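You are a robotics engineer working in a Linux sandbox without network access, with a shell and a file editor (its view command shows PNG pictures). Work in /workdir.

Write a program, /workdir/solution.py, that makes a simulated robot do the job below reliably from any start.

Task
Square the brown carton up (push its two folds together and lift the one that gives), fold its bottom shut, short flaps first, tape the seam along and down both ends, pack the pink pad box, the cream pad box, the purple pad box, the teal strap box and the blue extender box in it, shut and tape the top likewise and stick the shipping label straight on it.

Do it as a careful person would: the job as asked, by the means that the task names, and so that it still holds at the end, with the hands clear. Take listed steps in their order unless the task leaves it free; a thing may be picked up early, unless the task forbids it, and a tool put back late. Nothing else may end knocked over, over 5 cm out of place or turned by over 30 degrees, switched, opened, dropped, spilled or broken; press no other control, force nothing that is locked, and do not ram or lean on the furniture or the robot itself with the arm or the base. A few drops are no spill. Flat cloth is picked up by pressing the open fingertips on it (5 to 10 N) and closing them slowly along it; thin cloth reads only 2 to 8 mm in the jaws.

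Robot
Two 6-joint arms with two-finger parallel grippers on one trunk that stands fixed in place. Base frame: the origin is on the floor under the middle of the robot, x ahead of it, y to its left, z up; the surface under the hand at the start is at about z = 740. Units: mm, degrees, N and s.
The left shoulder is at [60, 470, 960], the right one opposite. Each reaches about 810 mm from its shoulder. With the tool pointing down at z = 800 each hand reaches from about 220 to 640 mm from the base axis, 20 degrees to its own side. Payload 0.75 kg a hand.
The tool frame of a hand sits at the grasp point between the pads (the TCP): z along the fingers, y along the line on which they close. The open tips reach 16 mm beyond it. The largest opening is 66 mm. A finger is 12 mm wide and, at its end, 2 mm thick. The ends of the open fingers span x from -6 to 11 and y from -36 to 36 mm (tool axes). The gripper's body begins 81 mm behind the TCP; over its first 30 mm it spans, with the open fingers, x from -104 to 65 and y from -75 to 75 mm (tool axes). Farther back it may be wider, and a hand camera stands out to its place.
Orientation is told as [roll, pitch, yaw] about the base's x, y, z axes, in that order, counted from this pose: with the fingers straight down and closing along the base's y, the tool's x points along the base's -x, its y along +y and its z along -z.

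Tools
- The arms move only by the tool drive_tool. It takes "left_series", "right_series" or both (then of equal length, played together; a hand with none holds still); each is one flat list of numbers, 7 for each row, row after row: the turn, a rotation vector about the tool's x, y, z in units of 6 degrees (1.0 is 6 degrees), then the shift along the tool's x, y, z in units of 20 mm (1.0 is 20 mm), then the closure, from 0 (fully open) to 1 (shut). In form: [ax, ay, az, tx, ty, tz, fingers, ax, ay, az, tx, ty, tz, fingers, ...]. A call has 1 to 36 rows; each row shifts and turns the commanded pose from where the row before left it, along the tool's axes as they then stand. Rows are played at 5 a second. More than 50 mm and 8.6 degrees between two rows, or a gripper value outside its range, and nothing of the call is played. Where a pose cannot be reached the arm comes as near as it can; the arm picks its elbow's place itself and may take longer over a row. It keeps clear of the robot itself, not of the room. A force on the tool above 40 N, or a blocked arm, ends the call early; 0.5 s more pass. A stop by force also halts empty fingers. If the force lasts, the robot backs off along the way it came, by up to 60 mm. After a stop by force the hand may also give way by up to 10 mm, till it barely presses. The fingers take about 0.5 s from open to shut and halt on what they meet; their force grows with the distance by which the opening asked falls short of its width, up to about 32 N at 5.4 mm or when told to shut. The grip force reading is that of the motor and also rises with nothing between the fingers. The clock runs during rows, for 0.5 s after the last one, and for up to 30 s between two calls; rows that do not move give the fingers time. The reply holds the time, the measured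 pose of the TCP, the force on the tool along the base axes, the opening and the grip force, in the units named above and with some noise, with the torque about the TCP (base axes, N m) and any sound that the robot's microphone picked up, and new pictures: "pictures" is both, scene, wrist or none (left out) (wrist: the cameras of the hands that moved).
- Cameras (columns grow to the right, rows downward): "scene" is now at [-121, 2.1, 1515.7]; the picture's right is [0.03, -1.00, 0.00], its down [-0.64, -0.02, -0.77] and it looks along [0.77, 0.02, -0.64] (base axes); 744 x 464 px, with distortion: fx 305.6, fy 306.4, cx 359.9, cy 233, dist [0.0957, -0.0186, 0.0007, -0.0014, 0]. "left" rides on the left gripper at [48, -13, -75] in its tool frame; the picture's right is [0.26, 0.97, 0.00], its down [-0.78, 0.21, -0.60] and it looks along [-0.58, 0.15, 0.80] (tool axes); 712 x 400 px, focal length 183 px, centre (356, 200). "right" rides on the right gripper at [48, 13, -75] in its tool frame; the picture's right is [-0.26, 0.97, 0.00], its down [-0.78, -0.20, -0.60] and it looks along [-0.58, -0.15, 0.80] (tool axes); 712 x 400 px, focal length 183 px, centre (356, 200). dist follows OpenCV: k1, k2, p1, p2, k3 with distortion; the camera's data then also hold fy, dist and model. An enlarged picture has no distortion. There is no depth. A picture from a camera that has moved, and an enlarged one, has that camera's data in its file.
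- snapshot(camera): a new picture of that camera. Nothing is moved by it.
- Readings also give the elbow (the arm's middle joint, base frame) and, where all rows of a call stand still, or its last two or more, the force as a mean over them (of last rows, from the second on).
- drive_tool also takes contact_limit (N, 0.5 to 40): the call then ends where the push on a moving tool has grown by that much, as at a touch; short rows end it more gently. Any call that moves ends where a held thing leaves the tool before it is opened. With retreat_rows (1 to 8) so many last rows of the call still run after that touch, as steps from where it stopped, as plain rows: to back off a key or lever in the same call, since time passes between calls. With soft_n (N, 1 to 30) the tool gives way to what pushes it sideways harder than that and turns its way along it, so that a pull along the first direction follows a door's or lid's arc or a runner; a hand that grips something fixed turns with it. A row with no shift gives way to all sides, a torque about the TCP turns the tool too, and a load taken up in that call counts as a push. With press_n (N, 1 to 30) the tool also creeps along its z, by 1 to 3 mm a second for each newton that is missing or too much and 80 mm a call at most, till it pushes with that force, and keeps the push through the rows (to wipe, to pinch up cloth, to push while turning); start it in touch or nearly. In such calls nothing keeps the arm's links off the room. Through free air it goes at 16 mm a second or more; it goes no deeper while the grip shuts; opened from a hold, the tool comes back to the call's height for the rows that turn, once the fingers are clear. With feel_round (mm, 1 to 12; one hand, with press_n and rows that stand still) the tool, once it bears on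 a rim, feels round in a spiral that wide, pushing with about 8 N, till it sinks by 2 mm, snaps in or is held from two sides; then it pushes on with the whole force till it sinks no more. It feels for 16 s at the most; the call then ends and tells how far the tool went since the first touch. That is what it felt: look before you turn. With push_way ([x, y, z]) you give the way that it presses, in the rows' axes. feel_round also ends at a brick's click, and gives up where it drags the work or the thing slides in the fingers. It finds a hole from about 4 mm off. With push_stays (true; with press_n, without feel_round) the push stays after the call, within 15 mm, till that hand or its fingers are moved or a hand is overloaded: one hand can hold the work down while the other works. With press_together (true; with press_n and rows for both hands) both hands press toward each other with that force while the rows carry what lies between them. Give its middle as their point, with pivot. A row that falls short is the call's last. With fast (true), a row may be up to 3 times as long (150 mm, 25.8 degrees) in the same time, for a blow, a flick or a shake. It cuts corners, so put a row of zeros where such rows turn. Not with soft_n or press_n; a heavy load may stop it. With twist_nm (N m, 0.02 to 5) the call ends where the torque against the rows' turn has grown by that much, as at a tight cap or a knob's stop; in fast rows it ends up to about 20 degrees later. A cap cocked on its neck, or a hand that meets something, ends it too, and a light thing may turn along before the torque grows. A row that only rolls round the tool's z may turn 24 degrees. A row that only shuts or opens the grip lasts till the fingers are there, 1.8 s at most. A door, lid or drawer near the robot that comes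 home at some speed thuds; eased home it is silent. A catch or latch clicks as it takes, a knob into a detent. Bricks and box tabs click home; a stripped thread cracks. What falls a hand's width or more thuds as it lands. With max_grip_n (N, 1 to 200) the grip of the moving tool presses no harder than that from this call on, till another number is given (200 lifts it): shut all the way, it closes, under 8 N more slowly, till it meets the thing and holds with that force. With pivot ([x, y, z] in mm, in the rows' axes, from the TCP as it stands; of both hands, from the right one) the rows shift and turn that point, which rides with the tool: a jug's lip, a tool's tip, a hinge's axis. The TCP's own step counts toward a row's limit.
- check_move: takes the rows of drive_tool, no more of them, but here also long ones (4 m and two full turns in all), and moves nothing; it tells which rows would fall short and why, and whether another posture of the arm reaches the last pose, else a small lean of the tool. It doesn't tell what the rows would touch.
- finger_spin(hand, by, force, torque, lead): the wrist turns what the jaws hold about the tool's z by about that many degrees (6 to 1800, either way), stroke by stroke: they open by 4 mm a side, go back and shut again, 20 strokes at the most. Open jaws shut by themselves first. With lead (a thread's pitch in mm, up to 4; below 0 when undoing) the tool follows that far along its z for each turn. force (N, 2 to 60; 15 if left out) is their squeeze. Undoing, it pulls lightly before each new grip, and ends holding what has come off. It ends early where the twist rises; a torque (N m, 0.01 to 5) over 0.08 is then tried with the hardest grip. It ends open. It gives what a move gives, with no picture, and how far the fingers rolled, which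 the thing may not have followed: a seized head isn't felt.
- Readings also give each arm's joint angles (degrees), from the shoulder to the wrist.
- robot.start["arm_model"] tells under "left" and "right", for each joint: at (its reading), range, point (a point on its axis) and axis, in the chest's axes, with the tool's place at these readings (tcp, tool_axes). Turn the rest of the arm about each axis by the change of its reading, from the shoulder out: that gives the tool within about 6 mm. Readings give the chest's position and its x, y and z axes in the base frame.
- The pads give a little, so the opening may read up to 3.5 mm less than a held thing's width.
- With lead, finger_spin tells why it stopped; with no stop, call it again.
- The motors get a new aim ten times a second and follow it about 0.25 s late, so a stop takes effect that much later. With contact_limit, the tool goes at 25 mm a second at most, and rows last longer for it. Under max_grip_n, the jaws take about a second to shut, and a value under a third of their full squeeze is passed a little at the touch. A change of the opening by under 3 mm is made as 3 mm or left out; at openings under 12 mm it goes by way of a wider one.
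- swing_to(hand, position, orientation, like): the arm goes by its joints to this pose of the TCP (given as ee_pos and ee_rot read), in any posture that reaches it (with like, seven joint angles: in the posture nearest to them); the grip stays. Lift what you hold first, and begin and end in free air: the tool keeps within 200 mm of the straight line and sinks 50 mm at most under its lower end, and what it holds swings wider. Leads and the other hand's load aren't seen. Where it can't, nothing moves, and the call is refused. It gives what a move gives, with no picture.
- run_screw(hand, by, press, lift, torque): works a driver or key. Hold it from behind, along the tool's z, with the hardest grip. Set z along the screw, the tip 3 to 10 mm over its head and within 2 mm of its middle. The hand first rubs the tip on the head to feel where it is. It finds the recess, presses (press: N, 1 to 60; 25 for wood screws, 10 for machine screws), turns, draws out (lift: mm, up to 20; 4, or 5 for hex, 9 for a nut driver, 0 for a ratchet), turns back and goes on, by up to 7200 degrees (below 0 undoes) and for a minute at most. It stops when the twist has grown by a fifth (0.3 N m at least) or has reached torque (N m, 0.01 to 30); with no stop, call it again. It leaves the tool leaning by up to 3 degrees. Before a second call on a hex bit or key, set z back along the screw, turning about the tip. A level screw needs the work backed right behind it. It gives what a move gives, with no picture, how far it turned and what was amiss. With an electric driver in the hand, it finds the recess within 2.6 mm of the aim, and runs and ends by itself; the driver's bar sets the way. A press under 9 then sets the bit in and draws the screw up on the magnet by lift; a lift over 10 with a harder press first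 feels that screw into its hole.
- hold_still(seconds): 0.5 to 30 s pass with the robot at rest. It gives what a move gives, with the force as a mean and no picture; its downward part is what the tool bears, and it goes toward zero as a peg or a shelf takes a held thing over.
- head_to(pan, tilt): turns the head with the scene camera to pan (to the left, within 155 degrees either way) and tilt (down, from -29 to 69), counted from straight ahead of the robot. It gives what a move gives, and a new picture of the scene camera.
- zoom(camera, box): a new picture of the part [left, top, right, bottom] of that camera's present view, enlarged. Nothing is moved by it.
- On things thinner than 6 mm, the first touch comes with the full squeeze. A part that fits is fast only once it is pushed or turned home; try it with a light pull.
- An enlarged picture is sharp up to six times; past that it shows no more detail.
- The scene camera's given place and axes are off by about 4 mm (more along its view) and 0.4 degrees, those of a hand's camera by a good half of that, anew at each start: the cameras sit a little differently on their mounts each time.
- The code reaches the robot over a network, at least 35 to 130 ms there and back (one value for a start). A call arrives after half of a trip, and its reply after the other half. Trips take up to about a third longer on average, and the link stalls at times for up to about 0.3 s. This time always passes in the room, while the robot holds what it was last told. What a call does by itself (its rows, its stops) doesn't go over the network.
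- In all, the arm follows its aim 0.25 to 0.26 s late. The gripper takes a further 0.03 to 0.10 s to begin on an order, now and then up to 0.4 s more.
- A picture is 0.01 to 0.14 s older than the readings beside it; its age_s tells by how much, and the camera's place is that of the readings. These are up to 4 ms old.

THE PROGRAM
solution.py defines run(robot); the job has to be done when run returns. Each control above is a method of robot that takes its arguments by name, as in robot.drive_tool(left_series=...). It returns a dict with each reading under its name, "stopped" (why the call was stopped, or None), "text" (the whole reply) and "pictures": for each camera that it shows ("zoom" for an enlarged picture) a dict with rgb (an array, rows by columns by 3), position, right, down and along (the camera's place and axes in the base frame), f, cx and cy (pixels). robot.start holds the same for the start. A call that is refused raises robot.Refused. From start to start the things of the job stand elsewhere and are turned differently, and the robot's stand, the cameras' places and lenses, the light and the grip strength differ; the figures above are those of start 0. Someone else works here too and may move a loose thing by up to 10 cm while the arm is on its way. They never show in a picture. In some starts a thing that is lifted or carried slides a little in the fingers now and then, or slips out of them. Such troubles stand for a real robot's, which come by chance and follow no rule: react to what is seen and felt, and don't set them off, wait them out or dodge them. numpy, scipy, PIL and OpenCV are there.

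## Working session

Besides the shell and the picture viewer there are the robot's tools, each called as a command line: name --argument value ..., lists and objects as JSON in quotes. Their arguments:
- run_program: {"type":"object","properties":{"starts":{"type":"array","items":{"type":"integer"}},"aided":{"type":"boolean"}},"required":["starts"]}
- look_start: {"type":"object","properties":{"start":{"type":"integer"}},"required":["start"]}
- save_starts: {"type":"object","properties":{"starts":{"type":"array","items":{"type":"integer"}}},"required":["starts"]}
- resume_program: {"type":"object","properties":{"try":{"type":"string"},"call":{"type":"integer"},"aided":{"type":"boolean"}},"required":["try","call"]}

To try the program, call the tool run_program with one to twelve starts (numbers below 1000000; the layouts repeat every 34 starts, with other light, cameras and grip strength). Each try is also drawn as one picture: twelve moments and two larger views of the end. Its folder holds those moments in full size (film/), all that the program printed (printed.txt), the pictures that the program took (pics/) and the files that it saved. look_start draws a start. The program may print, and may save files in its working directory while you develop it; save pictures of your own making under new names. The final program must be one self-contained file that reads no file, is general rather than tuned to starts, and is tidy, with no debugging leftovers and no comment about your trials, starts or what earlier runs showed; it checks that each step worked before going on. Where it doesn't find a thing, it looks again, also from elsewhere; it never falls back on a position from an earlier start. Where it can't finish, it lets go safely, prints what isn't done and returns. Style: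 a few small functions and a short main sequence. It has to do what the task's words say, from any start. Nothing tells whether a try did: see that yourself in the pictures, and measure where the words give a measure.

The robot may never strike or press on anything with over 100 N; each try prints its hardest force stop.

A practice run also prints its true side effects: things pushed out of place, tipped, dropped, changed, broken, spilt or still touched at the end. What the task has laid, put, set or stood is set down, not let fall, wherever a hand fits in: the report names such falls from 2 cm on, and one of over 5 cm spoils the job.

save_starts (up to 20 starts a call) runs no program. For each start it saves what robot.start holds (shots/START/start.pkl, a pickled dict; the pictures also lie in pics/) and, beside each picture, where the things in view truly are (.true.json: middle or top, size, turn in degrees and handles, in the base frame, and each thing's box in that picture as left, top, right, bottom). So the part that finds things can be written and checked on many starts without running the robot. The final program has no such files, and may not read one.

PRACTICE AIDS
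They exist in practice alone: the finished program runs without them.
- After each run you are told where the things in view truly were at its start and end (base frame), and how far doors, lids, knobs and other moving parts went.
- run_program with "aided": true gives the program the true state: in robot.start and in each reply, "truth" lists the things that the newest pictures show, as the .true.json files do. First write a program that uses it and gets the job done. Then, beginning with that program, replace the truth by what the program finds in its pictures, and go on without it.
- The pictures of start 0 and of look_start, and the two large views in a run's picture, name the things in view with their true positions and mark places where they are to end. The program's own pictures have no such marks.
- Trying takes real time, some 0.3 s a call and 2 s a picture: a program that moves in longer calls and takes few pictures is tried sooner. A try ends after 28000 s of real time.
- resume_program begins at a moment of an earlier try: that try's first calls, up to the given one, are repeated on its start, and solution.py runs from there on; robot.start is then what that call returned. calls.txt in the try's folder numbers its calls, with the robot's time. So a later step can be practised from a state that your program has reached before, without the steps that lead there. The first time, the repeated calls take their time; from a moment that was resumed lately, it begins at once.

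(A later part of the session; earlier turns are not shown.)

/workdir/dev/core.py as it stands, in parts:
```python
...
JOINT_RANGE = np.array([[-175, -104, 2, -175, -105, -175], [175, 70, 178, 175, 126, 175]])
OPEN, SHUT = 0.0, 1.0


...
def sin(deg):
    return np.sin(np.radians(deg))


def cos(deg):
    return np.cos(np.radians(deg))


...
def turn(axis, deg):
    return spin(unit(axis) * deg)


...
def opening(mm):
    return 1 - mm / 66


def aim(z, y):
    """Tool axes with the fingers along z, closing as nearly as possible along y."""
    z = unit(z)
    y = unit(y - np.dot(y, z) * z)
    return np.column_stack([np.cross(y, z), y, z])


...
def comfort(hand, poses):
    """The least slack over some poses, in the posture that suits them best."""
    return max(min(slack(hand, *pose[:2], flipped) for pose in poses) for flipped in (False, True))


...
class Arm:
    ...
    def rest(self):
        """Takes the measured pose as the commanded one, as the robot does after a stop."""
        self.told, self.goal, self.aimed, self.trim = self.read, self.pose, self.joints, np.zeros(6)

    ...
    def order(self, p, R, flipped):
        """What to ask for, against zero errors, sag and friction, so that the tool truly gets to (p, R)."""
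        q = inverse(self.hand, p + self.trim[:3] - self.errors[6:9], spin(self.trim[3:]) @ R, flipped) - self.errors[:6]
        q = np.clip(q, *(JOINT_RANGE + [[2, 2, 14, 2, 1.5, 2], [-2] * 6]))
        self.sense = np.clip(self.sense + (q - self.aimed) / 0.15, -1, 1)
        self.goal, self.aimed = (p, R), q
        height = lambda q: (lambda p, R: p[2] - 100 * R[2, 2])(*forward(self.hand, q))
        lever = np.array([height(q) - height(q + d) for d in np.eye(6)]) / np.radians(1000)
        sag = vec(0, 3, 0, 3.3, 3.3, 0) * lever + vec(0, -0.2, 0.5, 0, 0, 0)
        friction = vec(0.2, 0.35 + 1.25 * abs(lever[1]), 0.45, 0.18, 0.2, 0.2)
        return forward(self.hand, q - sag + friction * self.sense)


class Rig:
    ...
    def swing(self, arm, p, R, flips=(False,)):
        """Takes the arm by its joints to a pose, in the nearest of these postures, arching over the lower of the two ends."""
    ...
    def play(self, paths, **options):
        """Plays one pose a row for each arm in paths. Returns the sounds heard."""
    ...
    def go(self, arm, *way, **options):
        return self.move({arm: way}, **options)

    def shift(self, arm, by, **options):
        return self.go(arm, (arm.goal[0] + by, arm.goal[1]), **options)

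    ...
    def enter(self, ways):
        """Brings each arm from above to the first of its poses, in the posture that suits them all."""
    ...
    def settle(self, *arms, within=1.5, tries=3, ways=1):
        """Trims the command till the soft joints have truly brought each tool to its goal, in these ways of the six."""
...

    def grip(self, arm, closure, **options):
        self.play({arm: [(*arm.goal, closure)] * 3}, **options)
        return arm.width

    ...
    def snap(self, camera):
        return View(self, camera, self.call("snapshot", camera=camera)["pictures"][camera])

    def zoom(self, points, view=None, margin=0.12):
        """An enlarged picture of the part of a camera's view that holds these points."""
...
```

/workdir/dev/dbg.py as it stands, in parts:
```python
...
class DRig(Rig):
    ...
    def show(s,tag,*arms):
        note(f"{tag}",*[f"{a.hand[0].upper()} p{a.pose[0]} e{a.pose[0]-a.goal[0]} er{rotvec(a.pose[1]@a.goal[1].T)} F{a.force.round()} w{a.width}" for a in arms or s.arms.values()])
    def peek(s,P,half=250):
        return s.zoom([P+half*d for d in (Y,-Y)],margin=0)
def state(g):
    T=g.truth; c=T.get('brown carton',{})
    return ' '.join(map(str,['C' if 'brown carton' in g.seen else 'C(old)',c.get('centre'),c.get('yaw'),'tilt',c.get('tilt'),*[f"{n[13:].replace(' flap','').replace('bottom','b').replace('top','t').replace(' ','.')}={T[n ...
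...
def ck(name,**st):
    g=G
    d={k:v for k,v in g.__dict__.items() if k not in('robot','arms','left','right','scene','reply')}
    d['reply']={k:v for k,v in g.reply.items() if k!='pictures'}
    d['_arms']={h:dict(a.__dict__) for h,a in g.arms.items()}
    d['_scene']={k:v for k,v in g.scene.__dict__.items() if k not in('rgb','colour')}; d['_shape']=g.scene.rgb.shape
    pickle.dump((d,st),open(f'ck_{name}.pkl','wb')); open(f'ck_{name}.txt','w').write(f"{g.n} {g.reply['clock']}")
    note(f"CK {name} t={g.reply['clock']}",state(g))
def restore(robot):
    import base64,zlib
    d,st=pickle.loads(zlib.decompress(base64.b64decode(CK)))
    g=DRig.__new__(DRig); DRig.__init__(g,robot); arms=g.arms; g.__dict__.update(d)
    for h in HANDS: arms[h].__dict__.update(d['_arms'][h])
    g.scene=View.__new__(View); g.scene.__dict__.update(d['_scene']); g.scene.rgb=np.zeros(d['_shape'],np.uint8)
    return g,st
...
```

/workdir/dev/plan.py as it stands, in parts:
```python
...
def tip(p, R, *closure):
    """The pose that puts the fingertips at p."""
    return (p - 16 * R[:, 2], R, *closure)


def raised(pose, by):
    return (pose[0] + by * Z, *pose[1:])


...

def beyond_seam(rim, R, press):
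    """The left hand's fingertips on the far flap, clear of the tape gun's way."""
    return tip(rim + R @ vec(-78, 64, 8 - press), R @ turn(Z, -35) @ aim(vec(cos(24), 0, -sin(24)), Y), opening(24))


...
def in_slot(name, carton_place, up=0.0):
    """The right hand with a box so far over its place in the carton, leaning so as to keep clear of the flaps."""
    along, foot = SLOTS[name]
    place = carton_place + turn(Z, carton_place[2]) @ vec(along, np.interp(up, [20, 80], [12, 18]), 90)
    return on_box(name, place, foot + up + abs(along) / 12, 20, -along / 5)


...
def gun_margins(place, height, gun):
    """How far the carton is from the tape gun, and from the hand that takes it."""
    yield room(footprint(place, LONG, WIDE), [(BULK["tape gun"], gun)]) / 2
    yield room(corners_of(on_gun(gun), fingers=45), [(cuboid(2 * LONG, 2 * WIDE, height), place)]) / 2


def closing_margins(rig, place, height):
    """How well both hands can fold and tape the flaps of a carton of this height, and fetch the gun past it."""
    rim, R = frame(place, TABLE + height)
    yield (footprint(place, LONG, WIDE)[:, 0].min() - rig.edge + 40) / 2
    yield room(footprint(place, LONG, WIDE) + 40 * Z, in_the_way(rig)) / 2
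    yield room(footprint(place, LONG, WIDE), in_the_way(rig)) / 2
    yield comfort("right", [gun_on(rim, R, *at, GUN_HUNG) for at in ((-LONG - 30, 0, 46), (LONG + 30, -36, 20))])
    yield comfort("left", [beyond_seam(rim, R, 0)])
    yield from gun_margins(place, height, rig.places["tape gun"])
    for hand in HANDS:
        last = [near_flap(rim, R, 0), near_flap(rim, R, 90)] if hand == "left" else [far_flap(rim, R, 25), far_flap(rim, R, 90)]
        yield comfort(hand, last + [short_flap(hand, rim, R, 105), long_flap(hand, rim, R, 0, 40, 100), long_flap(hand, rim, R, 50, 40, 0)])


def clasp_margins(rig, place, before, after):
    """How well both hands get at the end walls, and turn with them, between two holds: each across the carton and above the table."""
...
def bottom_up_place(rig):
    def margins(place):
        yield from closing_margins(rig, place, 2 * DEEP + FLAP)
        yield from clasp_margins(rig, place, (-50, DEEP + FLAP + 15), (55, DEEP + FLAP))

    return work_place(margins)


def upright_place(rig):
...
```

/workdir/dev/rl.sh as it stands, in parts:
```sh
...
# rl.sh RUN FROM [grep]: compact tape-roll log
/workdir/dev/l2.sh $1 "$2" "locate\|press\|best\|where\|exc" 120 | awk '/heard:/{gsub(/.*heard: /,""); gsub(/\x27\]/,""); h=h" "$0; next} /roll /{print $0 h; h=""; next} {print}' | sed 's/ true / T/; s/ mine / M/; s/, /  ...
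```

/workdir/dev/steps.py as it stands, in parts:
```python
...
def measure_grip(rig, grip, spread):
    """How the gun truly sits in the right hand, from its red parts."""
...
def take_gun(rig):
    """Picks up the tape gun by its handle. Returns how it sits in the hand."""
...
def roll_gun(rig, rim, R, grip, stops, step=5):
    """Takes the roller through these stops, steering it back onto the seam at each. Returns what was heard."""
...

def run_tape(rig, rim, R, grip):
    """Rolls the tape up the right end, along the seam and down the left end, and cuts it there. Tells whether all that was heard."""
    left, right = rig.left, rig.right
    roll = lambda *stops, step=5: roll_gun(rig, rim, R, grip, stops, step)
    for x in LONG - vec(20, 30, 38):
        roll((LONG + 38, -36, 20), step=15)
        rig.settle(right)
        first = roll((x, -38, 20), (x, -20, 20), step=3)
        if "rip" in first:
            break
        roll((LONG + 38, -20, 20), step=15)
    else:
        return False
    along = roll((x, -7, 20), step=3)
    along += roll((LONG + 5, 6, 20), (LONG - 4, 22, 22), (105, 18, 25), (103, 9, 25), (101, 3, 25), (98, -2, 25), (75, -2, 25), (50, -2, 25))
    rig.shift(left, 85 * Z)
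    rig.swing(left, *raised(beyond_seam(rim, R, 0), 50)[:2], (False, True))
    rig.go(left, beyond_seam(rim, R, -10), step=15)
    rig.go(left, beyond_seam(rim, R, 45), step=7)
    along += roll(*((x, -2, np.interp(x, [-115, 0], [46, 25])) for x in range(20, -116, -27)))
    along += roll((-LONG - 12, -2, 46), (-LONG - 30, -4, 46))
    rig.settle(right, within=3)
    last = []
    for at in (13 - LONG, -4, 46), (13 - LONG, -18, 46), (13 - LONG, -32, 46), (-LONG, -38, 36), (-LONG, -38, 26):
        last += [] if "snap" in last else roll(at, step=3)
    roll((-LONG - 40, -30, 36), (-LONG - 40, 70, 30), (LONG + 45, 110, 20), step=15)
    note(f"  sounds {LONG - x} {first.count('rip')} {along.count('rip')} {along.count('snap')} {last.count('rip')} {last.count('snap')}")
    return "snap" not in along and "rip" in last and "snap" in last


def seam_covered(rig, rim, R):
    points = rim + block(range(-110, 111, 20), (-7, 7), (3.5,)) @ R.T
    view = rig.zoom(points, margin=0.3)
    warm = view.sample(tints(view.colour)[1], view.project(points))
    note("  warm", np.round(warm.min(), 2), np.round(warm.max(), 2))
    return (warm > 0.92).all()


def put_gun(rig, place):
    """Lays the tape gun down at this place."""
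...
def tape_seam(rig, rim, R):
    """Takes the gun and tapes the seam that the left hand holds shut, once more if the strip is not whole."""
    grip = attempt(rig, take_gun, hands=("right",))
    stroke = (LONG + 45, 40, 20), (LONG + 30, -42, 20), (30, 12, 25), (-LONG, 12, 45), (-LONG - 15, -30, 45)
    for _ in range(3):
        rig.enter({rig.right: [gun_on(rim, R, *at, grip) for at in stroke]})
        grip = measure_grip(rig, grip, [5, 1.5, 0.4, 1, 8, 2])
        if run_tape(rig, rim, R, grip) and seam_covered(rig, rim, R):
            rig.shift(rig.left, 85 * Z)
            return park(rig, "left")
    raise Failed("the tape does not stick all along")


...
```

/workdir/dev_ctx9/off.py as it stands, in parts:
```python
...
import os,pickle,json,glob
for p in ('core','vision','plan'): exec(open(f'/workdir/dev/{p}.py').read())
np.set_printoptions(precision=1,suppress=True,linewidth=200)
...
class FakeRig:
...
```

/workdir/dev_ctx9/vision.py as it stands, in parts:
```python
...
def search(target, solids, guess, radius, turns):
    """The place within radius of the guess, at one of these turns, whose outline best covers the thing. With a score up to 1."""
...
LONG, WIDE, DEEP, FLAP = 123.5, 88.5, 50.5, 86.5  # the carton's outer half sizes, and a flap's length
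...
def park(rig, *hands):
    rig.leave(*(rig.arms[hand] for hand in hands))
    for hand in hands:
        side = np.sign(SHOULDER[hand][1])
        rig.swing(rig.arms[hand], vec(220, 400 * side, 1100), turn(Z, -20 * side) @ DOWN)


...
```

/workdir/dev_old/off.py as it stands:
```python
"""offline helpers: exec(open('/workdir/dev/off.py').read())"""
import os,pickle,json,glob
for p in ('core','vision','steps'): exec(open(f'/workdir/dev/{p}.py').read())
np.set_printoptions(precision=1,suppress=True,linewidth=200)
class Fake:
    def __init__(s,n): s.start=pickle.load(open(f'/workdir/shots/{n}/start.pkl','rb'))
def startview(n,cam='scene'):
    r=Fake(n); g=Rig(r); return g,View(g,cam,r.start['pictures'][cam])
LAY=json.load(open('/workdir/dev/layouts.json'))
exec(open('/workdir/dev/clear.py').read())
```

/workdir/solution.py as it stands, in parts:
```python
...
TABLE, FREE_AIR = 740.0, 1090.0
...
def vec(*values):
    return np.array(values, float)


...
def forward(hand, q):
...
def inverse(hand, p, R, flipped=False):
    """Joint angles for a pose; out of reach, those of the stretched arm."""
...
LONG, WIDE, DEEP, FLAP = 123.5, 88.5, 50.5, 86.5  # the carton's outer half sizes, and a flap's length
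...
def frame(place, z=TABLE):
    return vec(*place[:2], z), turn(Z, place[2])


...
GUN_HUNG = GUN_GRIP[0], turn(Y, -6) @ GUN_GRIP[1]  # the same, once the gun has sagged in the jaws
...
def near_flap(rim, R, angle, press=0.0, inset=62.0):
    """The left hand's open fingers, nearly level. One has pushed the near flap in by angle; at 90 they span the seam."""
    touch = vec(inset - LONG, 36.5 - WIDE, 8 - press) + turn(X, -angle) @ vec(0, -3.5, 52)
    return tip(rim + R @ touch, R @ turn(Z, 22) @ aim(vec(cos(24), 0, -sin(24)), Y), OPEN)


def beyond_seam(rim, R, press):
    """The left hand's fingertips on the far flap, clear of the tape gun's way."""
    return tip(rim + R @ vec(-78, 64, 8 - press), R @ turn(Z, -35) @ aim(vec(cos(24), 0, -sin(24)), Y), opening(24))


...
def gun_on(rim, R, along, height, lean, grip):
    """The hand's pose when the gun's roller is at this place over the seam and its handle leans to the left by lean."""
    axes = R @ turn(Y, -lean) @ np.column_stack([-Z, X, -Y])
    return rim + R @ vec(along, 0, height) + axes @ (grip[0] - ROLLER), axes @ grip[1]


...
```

```bash
cd /workdir && cp -r dev dev_ctx10 && cat > dev/build.py <<'EOF'
"""build.py 'stage code' [rundir ckname]...   (stage code is python run with g; ck('name') saves a checkpoint)"""
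import sys,base64,zlib,os,glob
s=''.join(open(f'/workdir/dev/{p}.py').read() for p in ('core','vision','plan','steps','dbg'))
code=sys.argv[1]
if code.endswith('.py'): code=open('/workdir/dev/'+code).read()
s+='\nCODE='+repr(code)+'\nCK={}\n'
for run,name in zip(sys.argv[2::2],sys.argv[3::2]):
    d=sorted(glob.glob(f'/workdir/runs/{run}*'))[0]; n,t=open(f'{d}/ck_{name}.txt').read().split()
    s+=f'CK[{t}]="'+base64.b64encode(zlib.compress(open(f'{d}/ck_{name}.pkl','rb').read())).decode()+'"\n'
    print('resume',os.path.basename(d),'at',n,t)
open('/workdir/solution.py','w').write(s); compile(s,'s','exec'); compile(code,'c','exec')
EOF
sed -i 's|base64.b64decode(CK)|base64.b64decode(CK[min(CK,key=lambda t:abs(t-robot.start["clock"]))])|' dev/dbg.py
cat dev/l2.sh dev/rl.sh dev/kpl.py dev/clear.py; ls runs | tail -12
cat > dev/x1.py <<'EOF'
exec(open('/workdir/dev/off.py').read())
KP=vec(43,265,227,10,37,10)
for place,h in (((380,-220,-75),187.5),((380,-220,-75),104.5),((340,-200,-70),187.5),((360,-200,-80),104.5)):
    rim,R=frame(vec(*place),TABLE+h); print(place,h)
    for name,pose in (('beyond',beyond_seam(rim,R,0)),('near',near_flap(rim,R,90))):
        for fl in (False,True):
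            q=inverse('left',*pose[:2],fl); t=lambda q:(lambda p,R:p+16*R[:,2])(*forward('left',q))
            J=np.array([t(q+d*.1)-t(q) for d in np.eye(6)])/np.radians(100); dq=np.degrees(J@(-15*Z)/KP)
            print(' ',name,q,'dq',dq,'dp',R.T@(t(q+dq)-t(q)))
    for at in (LONG+28,-32,10),(LONG-20,-32,10),(LONG-20,-5,10),(100,0,12),(0,0,12),(-105,0,12),(-135,0,25),(-156,0,46):
        print('  ',at,inverse('right',*gun_on(rim,R,*at,GUN_HUNG),True))
EOF
python3 dev/x1.py
```

```text
#!/bin/bash
# l2.sh NNN [from] [exclude] [width]: compact log
for d in $([ -d /workdir/runs/$1 ] && echo /workdir/runs/$1 || ls -d /workdir/runs/$1*); do echo "== $(basename $d)"; sed -n "/${2:-CK cal}/,\$p" $d/log.txt | grep -v "${3:-xxxx}\|^ \|^$\|Traceback\|run_path\|\] EXC" | sed 's/np.float64//; s/(the readings are.*//; s/ er\[[^]]*\]//g; s/\.0\b//g; s/  */ /g; s/\[ /[/g' | awk '/ press [0-9]/{sub(/.*press/,""); printf "%s", $0; f=1; next} {if(f)print ""; f=0; print}' | cut -c1-${4:-230}; done
#!/bin/bash
# rl.sh RUN FROM [grep]: compact tape-roll log
/workdir/dev/l2.sh $1 "$2" "locate\|press\|best\|where\|exc" 120 | awk '/heard:/{gsub(/.*heard: /,""); gsub(/\x27\]/,""); h=h" "$0; next} /roll /{print $0 h; h=""; next} {print}' | sed 's/ true / T/; s/ mine / M/; s/, / /g; s/\. / /g; s/\.\]/]/g; s/ roll / /'
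import sys,numpy as np
exec(open('/workdir/dev/core.py').read())
np.set_printoptions(precision=1,suppress=True,linewidth=200)
L=open(f'/workdir/runs/{sys.argv[1]}/kp.txt').read().split('\n')[:-1]
for i,l in enumerate(L):
    w=l.split(); v=np.array(w[2:],float); p,R=forward(w[0],v[6:12])
    if eval(sys.argv[2]): print(i,w[0][0],p,'q',v[6:12].round(),'dq',v[:6]-v[6:12],'F',v[12:15].round(),round(norm(v[12:15])))
"""offline clearance model: boxes (centre, axes, half sizes)"""
def box(p,R,lo,hi): lo,hi=np.array(lo,float),np.array(hi,float); return p+R@((lo+hi)/2),R,(hi-lo)/2
def seg(a,b,r):
    z=unit(b-a); R=aim(z,Y if abs(z[1])<.9 else X); return (a+b)/2,R,vec(r,r,norm(b-a)/2)
def hand_boxes(hand,p,R,w=66,flipped=False,arm=True):
    B={}
    for s in (-1,1):
        for k,(z0,z1,x0,x1,t) in enumerate(((0,16,-6,10,4),(-20,0,-13,15,11),(-40,-20,-21,22,18),(-81,-40,-30,30,25))):
            y=sorted((s*w/2,s*(w/2+t))); B[f'finger{s}{k}']=box(p,R,(x0,y[0],z0),(x1,y[1],z1))
    B['rail']=box(p,R,(-35,-75,-105),(35,75,-81)); s=1 if hand=='right' else -1
    B['cube']=box(p,R,(36,13*s-14,-92),(65,13*s+14,-63)); B['d405']=box(p,R,(-104,-23,-138),(-35,23,-100)); B['body']=box(p,R,(-35,-35,-215),(35,35,-105))
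    if arm:
        q=inverse(hand,p,R,flipped); e=SHOULDER[hand]+turn(Z,q[0])@turn(Y,q[1])@vec(60,0,300)
        B['fore']=seg(e,p-200*R[:,2],30); B['upper']=seg(SHOULDER[hand],e,35)
    return B
def gun_boxes(O,A):
    B={f'roll{k}':box(O,A@turn(Z,k),(-50,-21,-29),(50,21,29)) for k in (0,45,90,135)}
    B['handle']=box(O,A,(-190,-37,-18),(-57,-14,18)); B['roller']=box(O,A,(92,-70,-29),(116,-46,29)); B['nose']=box(O,A,(40,-55,-29),(93,-25,29)); return B
def points(b):
    c,R,h=b; g=[np.linspace(-x,x,max(2,int(x/7)+1)) for x in h]; P=np.array(np.meshgrid(*g)).reshape(3,-1).T
    return P[(np.abs(np.abs(P)-h)<1e-6).any(1)]@R.T+c
def sdf(P,b):
    c,R,h=b; d=np.abs((P-c)@R)-h; return np.linalg.norm(np.maximum(d,0),axis=1)+np.minimum(d.max(1),0)
def gap(A,B):
    best=(1e9,)
    for i,a in A.items():
        Pa=None
        for j,b in B.items():
            if norm(a[0]-b[0])-norm(a[2])-norm(b[2])>best[0]: continue
            if Pa is None: Pa=points(a)
            d=min(sdf(Pa,b).min(),sdf(points(b),a).min())
            if d<best[0]: best=(round(d),i,j)
    return best
070_start5
071_start5
072_start5
073_start5
074_start10
074_start13
074_start15
074_start16
074_start21
074_start3
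074_start32
074_start33
(380, -220, -75) 187.5
  beyond [-43.9  63.8  29.  -65.1  67.1  82.6] dq [ 0.   2.2  1.4 15.5  0.6  0. ] dp [-24.6  18.1 -80.3]
  beyond [-43.9  63.8  29.  114.9 -67.1 -97.4] dq [ 0.   2.2  1.4 15.5 -0.6  0. ] dp [-24.6  18.1 -80.3]
  near [-68.6  39.3  75.8  91.2  14.2 -97.7] dq [ 0.   2.3  1.7 -4.1 -0.6  0. ] dp [ -9.7  -3.4 -44.8]
  near [-68.6  39.3  75.8 -88.8 -14.2  82.3] dq [ 0.   2.3  1.7 -4.1  0.6  0. ] dp [ -9.7  -3.4 -44.8]
   (151.5, -32, 10) [ 22.2 -24.7 124.8 157.2 -32.3  16.6]
   (103.5, -32, 10) [ 33.9 -22.5 123.1 144.5 -37.5  34.5]
   (103.5, -5, 10) [ 33.9 -23.3 118.5 148.1 -42.   29.9]
   (100, 0, 12) [ 37.1 -22.4 117.  144.3 -45.   32.9]
   (0, 0, 12) [ 55.6 -12.3 108.  133.9 -56.3  51.8]
   (-105, 0, 12) [ 68.    2.1  92.  131.  -66.5  60. ]
   (-135, 0, 25) [ 75.5  18.6  72.1 126.  -81.5  53.5]
   (-156, 0, 46) [  81.6   48.4   31.7  115.3 -101.2   31. ]
(380, -220, -75) 104.5
  beyond [-43.9  70.1  32.4 -69.2  63.3  92.4] dq [ 0.   2.2  1.4 15.1 -0.2  0. ] dp [-30.2  10.2 -77.6]
  beyond [-43.9  70.1  32.4 110.8 -63.3 -87.6] dq [ 0.   2.2  1.4 15.1  0.2  0. ] dp [-30.2  10.2 -77.6]
  near [ -68.6   47.9   77.3  125.4   17.5 -133.1] dq [ 0.   2.3  1.6 -3.7 -3.1  0. ] dp [-15.3  -9.1 -49. ]
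  near [-68.6  47.9  77.3 -54.6 -17.5  46.9] dq [ 0.   2.3  1.6 -3.7  3.1  0. ] dp [-15.3  -9.1 -49. ]
   (151.5, -32, 10) [ 22.2 -18.9 137.  135.1 -17.1  40.7]
   (103.5, -32, 10) [ 33.9 -16.7 135.1 123.  -25.   59.4]
   (103.5, -5, 10) [ 33.9 -19.2 131.6 132.5 -28.7  48.8]
   (100, 0, 12) [ 37.1 -18.6 130.1 129.7 -32.4  51.5]
   (0, 0, 12) [ 55.6  -8.5 120.5 123.5 -46.   68.1]
   (-105, 0, 12) [ 68.    5.2 104.2 124.4 -57.1  73.8]
   (-135, 0, 25) [ 75.5  21.   84.5 123.2 -73.1  65.9]
   (-156, 0, 46) [ 81.6  47.6  49.2 117.3 -93.8  46. ]
(340, -200, -70) 187.5
  beyond [-46.5  43.8  68.  -75.6  53.5 100.2] dq [ 0.   2.1  1.4 13.4 -0.8  0. ] dp [-25.2   6.8 -66.5]
  beyond [-46.5  43.8  68.  104.4 -53.5 -79.8] dq [ 0.   2.1  1.4 13.4  0.8  0. ] dp [-25.2   6.8 -66.5]
  near [ -74.7   34.7   84.3   95.6   24.4 -107.7] dq [ 0.   2.1  1.7 -6.7 -1.4  0. ] dp [-12.8  -3.4 -46.7]
  near [-74.7  34.7  84.3 -84.4 -24.4  72.3] dq [ 0.   2.1  1.7 -6.7  1.4  0. ] dp [-12.8  -3.4 -46.7]
   (151.5, -32, 10) [ 27.7 -28.4 127.5 157.3 -33.4  16.6]
   (103.5, -32, 10) [ 40.3 -26.1 125.8 144.  -39.   35.6]
   (103.5, -5, 10) [ 40.3 -26.7 121.1 147.4 -43.5  31. ]
   (100, 0, 12) [ 43.7 -25.7 119.6 143.6 -46.5  34.1]
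   (0, 0, 12) [ 62.9 -15.  110.6 133.1 -58.1  53.6]
   (-105, 0, 12) [ 75.3  -0.1  94.6 130.4 -67.9  62. ]
   (-135, 0, 25) [ 82.6  16.7  75.1 125.7 -82.6  55.5]
   (-156, 0, 46) [  88.3   44.9   38.3  115.8 -101.4   34.6]
(360, -200, -80) 104.5
  beyond [-43.   68.4  36.  -69.6  68.   96.5] dq [ 0.   2.1  1.3 15.6 -0.5  0. ] dp [-33.    8.2 -77.8]
  beyond [-43.   68.4  36.  110.4 -68.  -83.5] dq [ 0.   2.1  1.3 15.6  0.5  0. ] dp [-33.    8.2 -77.8]
  near [ -67.3   43.3   86.7  151.2   17.9 -156.2] dq [ 0.   2.2  1.6 -2.1 -4.2  0. ] dp [-18.   -9.9 -50.3]
  near [-67.3  43.3  86.7 -28.8 -17.9  23.8] dq [ 0.   2.2  1.6 -2.1  4.2  0. ] dp [-18.   -9.9 -50.3]
   (151.5, -32, 10) [ 33.6 -22.2 139.6 122.3 -28.9  62.7]
   (103.5, -32, 10) [ 44.5 -17.4 135.6 118.7 -36.9  73. ]
   (103.5, -5, 10) [ 44.5 -19.9 132.1 125.2 -40.1  64.7]
   (100, 0, 12) [ 47.3 -18.6 130.1 124.4 -43.7  65.2]
   (0, 0, 12) [ 62.1  -5.2 116.9 123.2 -55.1  75.4]
   (-105, 0, 12) [ 71.4  10.5  97.2 125.4 -64.7  77.3]
   (-135, 0, 25) [ 77.   28.   73.2 124.7 -80.7  65.9]
   (-156, 0, 46) [  81.4   66.8   12.   114.6 -106.1   31.8]
```

```bash
cd /workdir && cat > dev/x1.py <<'EOF'
exec(open('/workdir/dev/off.py').read())
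import sys
names='edge room40 room0 gunR beyond gunfoot gunhand flapL flapR'.split()
for n in (15,10,21,33,5):
    g=FakeRig(n); g.gun_home=g.places['tape gun'].copy()
    note=lambda *a:None
    p=bottom_up_place(g)-vec(8,0,3); print(n,'edge',g.edge,'gun',g.gun_home,'label',g.places['label'],'board',g.places['goods board'])
    for q in (p,vec(340,-200,-70)):
        print('  B',q,np.round(list(closing_margins(g,q,187.5))),np.round(list(clasp_margins(g,q,(-50,152),(55,137)))))
    g.places['tape gun']=vec(480,min(g.gun_home[1],-560),5)
    p=upright_place(g)-vec(8,0,3)
    for q in (p,vec(340,-200,-70)):
        print('  T',q,np.round(list(closing_margins(g,q,104.5))),np.round(list(gun_margins(q,108,g.gun_home))),round(comfort("right", [in_slot(name, q, up) for name in ("pink", "purple") for up in (0, 215)])),np.round(list(clasp_margins(g,q,(-34,WIDE+55),(55,DEEP+37)))))
print(names,'| roomL easeL roomR easeR')
EOF
python3 dev/x1.py
```

```text
15 edge 235.0 gun [ 490.5 -579.7    7.1] label [ 708. -387.  -24.] board [441.4 105.8  -0.5]
  B [ 380. -220.  -75.] [34. 35. 40. 14.  6. 98. 94.  9. 13.] [14. 29. 57.  6.]
  B [ 340. -200.  -70.] [ 10.  11.  21.  20.  26. 114. 104.  19.  14.] [-26.  35.  60.   7.]
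  T [ 380. -240.  -70.] [30. 31. 36. 15.  4. 86. 80. 10. 18.] [88. 82.] 9 [ 6. 22. 17.  3.]
  T [ 340. -200.  -70.] [ 10.  11.  21.  25.  18. 112. 100.  22.  24.] [114. 104.] 8 [-22.  27.  21.   9.]
10 edge 290.0 gun [ 529.5 -540.4    9.9] label [ 704. -375.    0.] board [497.5 130.3   0. ]
  B [ 380. -220.  -75.] [ 6. 35. 40. 14.  6. 84. 81.  9. 13.] [14. 29. 52.  6.]
  B [ 340. -200.  -70.] [-18.  11.  21.  20.  26. 102.  93.  19.  14.] [-26.  35.  71.   7.]
  T [ 400. -220.  -70.] [12. 41. 45. 16.  4. 83. 78. 13. 17.] [82. 77.] 12 [ 6. 22. 22.  3.]
  T [ 340. -200.  -70.] [-18.  11.  21.  25.  18. 102.  90.  22.  24.] [102.  93.] 8 [-22.  27.  21.   9.]
21 edge 230.0 gun [ 476.1 -531.9   19. ] label [ 702. -352.  -24.] board [461.7  65.3  -5. ]
  B [ 380. -220.  -75.] [36. 35. 30. 14.  6. 74. 81.  9. 13.] [14. 29. 25.  6.]
  B [ 340. -200.  -70.] [12. 11. 20. 20. 26. 90. 93. 19. 14.] [-26.  35.  42.   7.]
  T [ 360. -260.  -70.] [22. 21. 28. 13.  3. 71. 60.  5. 18.] [59. 61.] 6 [-2. 21. 11.  2.]
  T [ 340. -200.  -70.] [ 12.  11.  20.  25.  18. 102.  90.  22.  24.] [90. 93.] 8 [-22.  27.  21.   9.]
33 edge 285.0 gun [ 527.2 -486.6   10.2] label [ 704. -325.    0.] board [530.3 130.9  11.5]
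  B [ 380. -220.  -75.] [ 9. 35. 40. 14.  6. 58. 55.  9. 13.] [14. 29. 28.  6.]
  B [ 340. -200.  -70.] [-15.  11.  21.  20.  26.  76.  67.  19.  14.] [-26.  35.  41.   7.]
  T [ 400. -180.  -70.] [ 15.  34.  29.  17.  12. 102.  98.  17.  19.] [76. 70.] 15 [ 6. 26. 36.  7.]
  T [ 340. -200.  -70.] [-15.  11.  21.  25.  18. 102.  90.  22.  24.] [76. 67.] 8 [-22.  27.  21.   9.]
5 edge 235.0 gun [ 505.2 -476.2   25.8] label [ 717. -289.   20.] board [469.6 167.3   1.1]
  B [ 380. -220.  -75.] [34. 35. 40. 14.  6. 50. 63.  9. 13.] [14. 29. 25.  6.]
  B [ 340. -200.  -70.] [10. 11. 21. 20. 26. 69. 77. 19. 14.] [-26.  35.  30.   7.]
  T [ 360. -200.  -75.] [24. 25. 31. 17. 10. 99. 92. 16. 26.] [62. 76.] 10 [ 6. 25. 21. 11.]
  T [ 340. -200.  -70.] [ 10.  11.  21.  25.  18. 102.  90.  22.  24.] [69. 77.] 8 [-22.  27.  21.   9.]
['edge', 'room40', 'room0', 'gunR', 'beyond', 'gunfoot', 'gunhand', 'flapL', 'flapR'] | roomL easeL roomR easeR
```

```bash
cd /workdir && python3 - <<'EOF'
import re
def sub(f,a,b,n=1):
    s=open(f).read(); assert s.count(a)>=1,(f,a); open(f,'w').write(s.replace(a,b) if n==0 else s.replace(a,b,n))
C,V,P,S=['dev/%s.py'%x for x in('core','vision','plan','steps')]
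sub(C,"OPEN, SHUT = 0.0, 1.0\n","STIFFNESS = np.array([43, 265, 227, 10, 37, 10])  # of the joints, N m per radian\nOPEN, SHUT = 0.0, 1.0\n")
sub(C,"self.told, self.goal, self.aimed, self.trim = self.read, self.pose, self.joints, np.zeros(6)","self.told, self.goal, self.aimed, self.trim, self.load = self.read, self.pose, self.joints, np.zeros(6), 0")
sub(C,'''        height = lambda q: (lambda p, R: p[2] - 100 * R[2, 2])(*forward(self.hand, q))
        lever = np.array([height(q) - height(q + d) for d in np.eye(6)]) / np.radians(1000)
        sag = vec(0, 3, 0, 3.3, 3.3, 0) * lever + vec(0, -0.2, 0.5, 0, 0, 0)
        friction = vec(0.2, 0.35 + 1.25 * abs(lever[1]), 0.45, 0.18, 0.2, 0.2)
        return forward(self.hand, q - sag + friction * self.sense)
''','''        heights = np.array([p[2] + vec(-100, 16) * R[2, 2] for p, R in (forward(self.hand, q + d) for d in np.eye(7, 6))])
        to_mass, to_tips = (heights[6] - heights[:6]).T / np.radians(1000)
        sag = vec(0, 3, 0, 3.3, 3.3, 0) * to_mass + vec(0, -0.2, 0.5, 0, 0, 0)
        friction = vec(0.2, 0.35 + 1.25 * abs(to_mass[1]), 0.45, 0.18, 0.2, 0.2)
        return forward(self.hand, q - sag + friction * self.sense + np.degrees(self.load * to_tips / STIFFNESS))
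''')
sub(C,'''    def grip(self, arm, closure, **options):''','''    def bear(self, arm, load):
        """Presses the fingertips straight down with so many newtons, by bending each soft joint as far as that takes."""
        for arm.load in np.linspace(arm.load, load, 3)[1:]:
            self.play({arm: [arm.goal] * 2})

    def grip(self, arm, closure, **options):''')
sub(P,'''def beyond_seam(rim, R, press):
    """The left hand's fingertips on the far flap, clear of the tape gun's way."""
    return tip(rim + R @ vec(-78, 64, 8 - press), R @ turn(Z, -35) @ aim(vec(cos(24), 0, -sin(24)), Y), opening(24))
''','''def beyond_seam(rim, R):
    """The left hand's fingertips on the far flap, clear of the tape gun's way."""
    return tip(rim + R @ vec(-84, 68, 8), R @ turn(Z, -31) @ aim(vec(cos(24), 0, -sin(24)), Y), opening(18))
''')
sub(P,"beyond_seam(rim, R, 0)","beyond_seam(rim, R)")
sub(P,"((-LONG - 30, 0, 46), (LONG + 30, -36, 20))","((-LONG - 30, 0, 46), (LONG + 28, -34, 10))")
s=open(S).read()
a=s.index('def run_tape'); b=s.index('def seam_covered')
s=s[:a]+'''def run_tape(rig, rim, R, grip):
    """Rolls the tape up the right end, along the seam and down the left end, and cuts it there."""
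    left, right = rig.left, rig.right
    roll = lambda *stops, step=5: roll_gun(rig, rim, R, grip, stops, step)
    roll((LONG + 28, -34, 10), step=15)
    rig.settle(right)
    first = roll((LONG - 18, -34, 10), (LONG - 18, -20, 10), (LONG - 18, -6, 10), step=3)
    along = roll((LONG + 5, 6, 10), (LONG - 4, 22, 12), (105, 18, 12), (103, 9, 12), (101, 3, 12), (98, -2, 12), (75, -2, 12), (50, -2, 12))
    rig.shift(left, 85 * Z)
    rig.swing(left, *raised(beyond_seam(rim, R), 50)[:2], (False, True))
    rig.go(left, raised(beyond_seam(rim, R), 8), step=15)
    rig.go(left, beyond_seam(rim, R), step=4)
    rig.bear(left, 15)
    rig.show("  bears " + state(rig), left)
    along += roll(*((x, -2, 12) for x in range(20, -116, -27)))
    along += roll((-LONG - 12, -2, 25), (-LONG - 30, -4, 46))
    rig.settle(right, within=3)
    last = []
    for at in (13 - LONG, -4, 46), (13 - LONG, -18, 46), (13 - LONG, -32, 46), (-LONG, -38, 36), (-LONG, -38, 26):
        last += [] if "snap" in last else roll(at, step=3)
    roll((-LONG - 40, -30, 36), (-LONG - 40, 70, 30), (LONG + 45, 110, 20), step=15)
    rig.bear(left, 0)
    note(f"  sounds {first.count('rip')} {along.count('rip')} {along.count('snap')} {last.count('rip')} {last.count('snap')}")
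    return "snap" not in along and "rip" in last and "snap" in last


'''+s[b:]
s=s.replace("stroke = (LONG + 45, 40, 20), (LONG + 30, -42, 20), (30, 12, 25), (-LONG, 12, 45), (-LONG - 15, -30, 45)","stroke = (LONG + 40, 40, 10), (LONG + 28, -34, 10), (-100, 12, 12), (-LONG - 15, 0, 45), (-LONG - 15, -30, 45)")
open(S,'w').write(s)
EOF
cat > /workdir/dev/ed.py <<'EOF'
C,V,P,S,D=['/workdir/dev/%s.py'%x for x in('core','vision','plan','steps','dbg')]
def sub(f,a,b):
    s=open(f).read(); assert s.count(a)==1,(f,s.count(a),a); open(f,'w').write(s.replace(a,b))
def redef(f,name,new):
    "replace top-level def name (up to the next top-level statement) by new"
    import re
    s=open(f).read(); m=re.search(r'^def '+name+r'\(.*?(?=^\S)',s+'\nX',re.S|re.M); assert m,name
    m2=re.compile(r'^\S',re.M).search(s+'\nX',m.start()+1); open(f,'w').write(s[:m.start()]+(new.strip('\n')+'\n\n\n' if new.strip() else '')+s[m2.start():])
EOF
cat >> dev/dbg.py <<'EOF'
def inspect_r(g,rim,R):
    w=rim+R@vec(LONG,0,-25); p=w+R@vec(90,-30,130)
    g.swing(g.right,p,aim(w-p,-R[:,1])@turn(Y,20),(False,True)); v=g.snap('right')
    g.zoom([w+R@vec(0,a,b) for a in(-90,90) for b in(-60,50)],v)
EOF
cat > dev/e30.py <<'EOF'
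for a in g.arms.values(): a.load=0
grip=take_gun(g)
stroke = (LONG + 40, 40, 10), (LONG + 28, -34, 10), (-100, 12, 12), (-LONG - 15, 0, 45), (-LONG - 15, -30, 45)
g.enter({g.right: [gun_on(rim, R, *at, grip) for at in stroke]})
grip = measure_grip(g, grip, [5, 1.5, 0.4, 1, 8, 2])
ck('gun',rim=rim,R=R,grip=grip)
run_tape(g,rim,R,grip)
g.shift(g.left,85*Z); park(g,'left'); g.peek(rim,170)
put_gun(g,vec(480,-560,5)); inspect_r(g,rim,R)
EOF
python3 dev/build.py e30.py 074_start15 held 074_start21 held 074_start10 held2 074_start33 held
```

```text
resume 074_start15 at 192 295.9
resume 074_start21 at 180 270.9
resume 074_start10 at 619 971.1
resume 074_start33 at 206 304.3
```

resume_program --try "074_start15" --call 192 --aided true

```text
start 15: the program ran to its end; ended at 362 s after 49 calls; force stops 1, the hardest at 40 N; side effects: order carton back bottom is still touched; order gun is still touched; picture: runs/075_start15/film.png
truly, at the start (base frame, mm): pink pad box middle [365.0, 66.0, 767.0], turned -178.0 degrees; brown carton inside top [411.0, -207.0, 828.0], turned -94.0 degrees; cream pad box middle [510.0, 65.0, 767.0], turned 177.0 degrees; purple pad box middle [320.0, 152.0, 767.0], turned 180.0 degrees; teal strap box middle [443.0, 152.0, 764.0], turned -177.0 degrees; blue extender box middle [555.0, 151.0, 764.0], turned 176.0 degrees; shipping label middle [708.0, -387.0, 815.0], turned -114.0 degrees; brown carton left wall middle [458.0, -175.0, 749.0], turned to 2.0 degrees (shut 90.0, open 0.0); brown carton front bottom flap middle [362.0, -203.0, 742.0], turned to 0.0 degrees (shut 90.0, open 0.0); brown carton left bottom flap middle [368.0, -168.0, 749.0], turned to 0.0 degrees (shut 90.0, open 0.0);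 brown carton back wall middle [443.0, -379.0, 752.0], turned to 178.0 degrees (shut 90.0, open 0.0); brown carton front top flap middle [549.0, -217.0, 742.0], turned to 0.0 degrees (shut 90.0, open 0.0); brown carton left top flap middle [548.0, -182.0, 749.0], turned to 0.0 degrees (shut 90.0, open 0.0); brown carton back bottom flap middle [349.0, -372.0, 752.0], turned to 0.0 degrees (shut 90.0, open 0.0); brown carton back top flap middle [536.0, -387.0, 752.0], turned to 0.0 degrees (shut 90.0, open 0.0); goods board middle [435.0, 109.0, 744.0], turned 90.0 degrees
truly, at the end (base frame, mm): brown carton middle [293.0, -245.0, 876.0], turned -76.0 degrees; pink pad box middle [365.0, 66.0, 767.0], turned -178.0 degrees; brown carton inside top [377.0, -225.0, 921.0], turned -76.0 degrees; cream pad box middle [510.0, 65.0, 767.0], turned 177.0 degrees; purple pad box middle [320.0, 152.0, 767.0], turned 180.0 degrees; teal strap box middle [443.0, 152.0, 764.0], turned -177.0 degrees; blue extender box middle [555.0, 151.0, 764.0], turned 176.0 degrees; shipping label middle [708.0, -387.0, 815.0], turned -114.0 degrees; red tape gun middle [397.0, -294.0, 1090.0], turned -75.0 degrees; brown carton left bottom flap middle [359.0, -145.0, 923.0], turned to 90.0 degrees (shut 90.0, open 0.0); brown carton left wall middle [347.0, -103.0, 876.0], turned to 91.8 degrees (shut 90.0, open 0.0); brown carton back bottom flap middle [418.0, -209.0, 927.0], turned to 90.3 degrees (shut 90.0, open 0.0); brown carton back wall middle [460.0, -198.0, 876.0], turned to 88.2 degrees (shut 90.0, open 0.0); brown carton front bottom flap middle [334.0, -235.0, 927.0], turned to 90.3 degrees (shut 90.0, open 0.0); brown carton left top flap middle [347.0, -103.0, 786.0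], turned to 0.0 degrees (shut 90.0, open 0.0); brown carton back top flap middle [460.0, -198.0, 783.0], turned to -0.0 degrees (shut 90.0, open 0.0)
truly, parts that move: brown carton left wall turns from 90 (shut) to 0 (open) degrees: 2 at the start, 2 to 135 on the way, 91.8 at the end; brown carton front bottom flap turns from 90 (shut) to 0 (open) degrees: 0 at the start, 0 to 90.3 on the way, 90.3 at the end; brown carton left bottom flap turns from 90 (shut) to 0 (open) degrees: 0 at the start, 0 to 96.8 on the way, 90 at the end; brown carton back wall turns from 90 (shut) to 0 (open) degrees: 178 at the start, 45 to 178 on the way, 88.2 at the end; brown carton front top flap turns from 90 (shut) to 0 (open) degrees: 0 at the start, -1.4 to 7.1 on the way, 7.1 at the end; brown carton left top flap turns from 90 (shut) to 0 (open) degrees: 0 at the start, 0 to 0 on the way, 0 at the end; brown carton back bottom flap turns from 90 (shut) to 0 (open) degrees: 0 at the start, 0 to 90.3 on the way, 90.3 at the end; brown carton back top flap turns from 90 (shut) to 0 (open) degrees: 0 at the start, -5.5 to 2.2 on the way, -0 at the end
EXC Failed('a move was cut short: stopped in row 2 (left hand): the force on the tool passed its limit at 40 N (the readings are from after the stop); the commanded pose is now the measured one')
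```

resume_program --try "074_start21" --call 180 --aided true

```text
start 21: the program ran to its end; ended at 413 s after 96 calls; force stops 0; side effects: none; picture: runs/076_start21/film.png
truly, at the start (base frame, mm): pink pad box middle [385.0, 27.0, 767.0], turned 177.0 degrees; brown carton inside top [391.0, -189.0, 828.0], turned -81.0 degrees; cream pad box middle [530.0, 13.0, 767.0], turned 172.0 degrees; purple pad box middle [349.0, 117.0, 767.0], turned 175.0 degrees; teal strap box middle [471.0, 105.0, 764.0], turned 178.0 degrees; blue extender box middle [583.0, 95.0, 764.0], turned 171.0 degrees; shipping label middle [702.0, -352.0, 815.0], turned -114.0 degrees; brown carton left bottom flap middle [341.0, -162.0, 749.0], turned to 0.0 degrees (shut 90.0, open 0.0); brown carton front bottom flap middle [342.0, -197.0, 742.0], turned to 0.0 degrees (shut 90.0, open 0.0); brown carton left wall middle [429.0, -147.0, 749.0], turned to 2.0 degrees (shut 90.0, open 0.0); brown carton back bottom flap middle [369.0, -365.0, 752.0], turned to 0.0 degrees (shut 90.0, open 0.0); brown carton back wall middle [462.0, -350.0, 752.0], turned to 178.0 degrees (shut 90.0, open 0.0); brown carton left top flap middle [518.0, -133.0, 749.0], turned to 0.0 degrees (shut 90.0, open 0.0); brown carton front top flap middle [528.0, -167.0, 742.0], turned to 0.0 degrees (shut 90.0, open 0.0); brown carton back top flap middle [554.0, -335.0, 752.0], turned to 0.0 degrees (shut 90.0, open 0.0); goods board middle [459.0, 63.0, 744.0], turned 85.0 degrees
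truly, at the end (base frame, mm): brown carton middle [311.0, -256.0, 876.0], turned -73.0 degrees; pink pad box middle [385.0, 27.0, 767.0], turned 177.0 degrees; brown carton inside top [394.0, -231.0, 921.0], turned -73.0 degrees; cream pad box middle [530.0, 13.0, 767.0], turned 172.0 degrees; purple pad box middle [349.0, 117.0, 767.0], turned 175.0 degrees; teal strap box middle [471.0, 105.0, 764.0], turned 178.0 degrees; blue extender box middle [583.0, 95.0, 764.0], turned 171.0 degrees; shipping label middle [702.0, -352.0, 815.0], turned -114.0 degrees; brown carton right bottom flap middle [417.0, -306.0, 923.0], turned to 89.8 degrees (shut 90.0, open 0.0); brown carton right wall middle [430.0, -347.0, 876.0], turned to 90.1 degrees (shut 90.0, open 0.0); brown carton front bottom flap middle [353.0, -244.0, 927.0], turned to 90.1 degrees (shut 90.0, open 0.0); brown carton back bottom flap middle [436.0, -218.0, 927.0], turned to 90.1 degrees (shut 90.0, open 0.0); brown carton right top flap middle [430.0, -347.0, 787.0], turned to 0.0 degrees (shut 90.0, open 0.0); brown carton back wall middle [477.0, -205.0, 876.0], turned to 89.9 degrees (shut 90.0, open 0.0); red tape gun middle [438.0, -577.0, 769.0], turned 4.0 degrees; brown carton left bottom flap middle [372.0, -155.0, 923.0], turned to 89.8 degrees (shut 90.0, open 0.0)
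truly, parts that move: brown carton left bottom flap turns from 90 (shut) to 0 (open) degrees: 0 at the start, 0 to 100.6 on the way, 89.8 at the end; brown carton front bottom flap turns from 90 (shut) to 0 (open) degrees: 0 at the start, 0 to 90.3 on the way, 90.1 at the end; brown carton left wall turns from 90 (shut) to 0 (open) degrees: 2 at the start, 2 to 135 on the way, 90.1 at the end; brown carton back bottom flap turns from 90 (shut) to 0 (open) degrees: 0 at the start, 0 to 90.3 on the way, 90.1 at the end; brown carton back wall turns from 90 (shut) to 0 (open) degrees: 178 at the start, 45 to 178 on the way, 89.9 at the end; brown carton left top flap turns from 90 (shut) to 0 (open) degrees: 0 at the start, 0 to 0 on the way, 0 at the end; brown carton front top flap turns from 90 (shut) to 0 (open) degrees: 0 at the start, -2.1 to 5.2 on the way, 1 at the end; brown carton back top flap turns from 90 (shut) to 0 (open) degrees: 0 at the start, -2 to 3.4 on the way, 0.9 at the end
```

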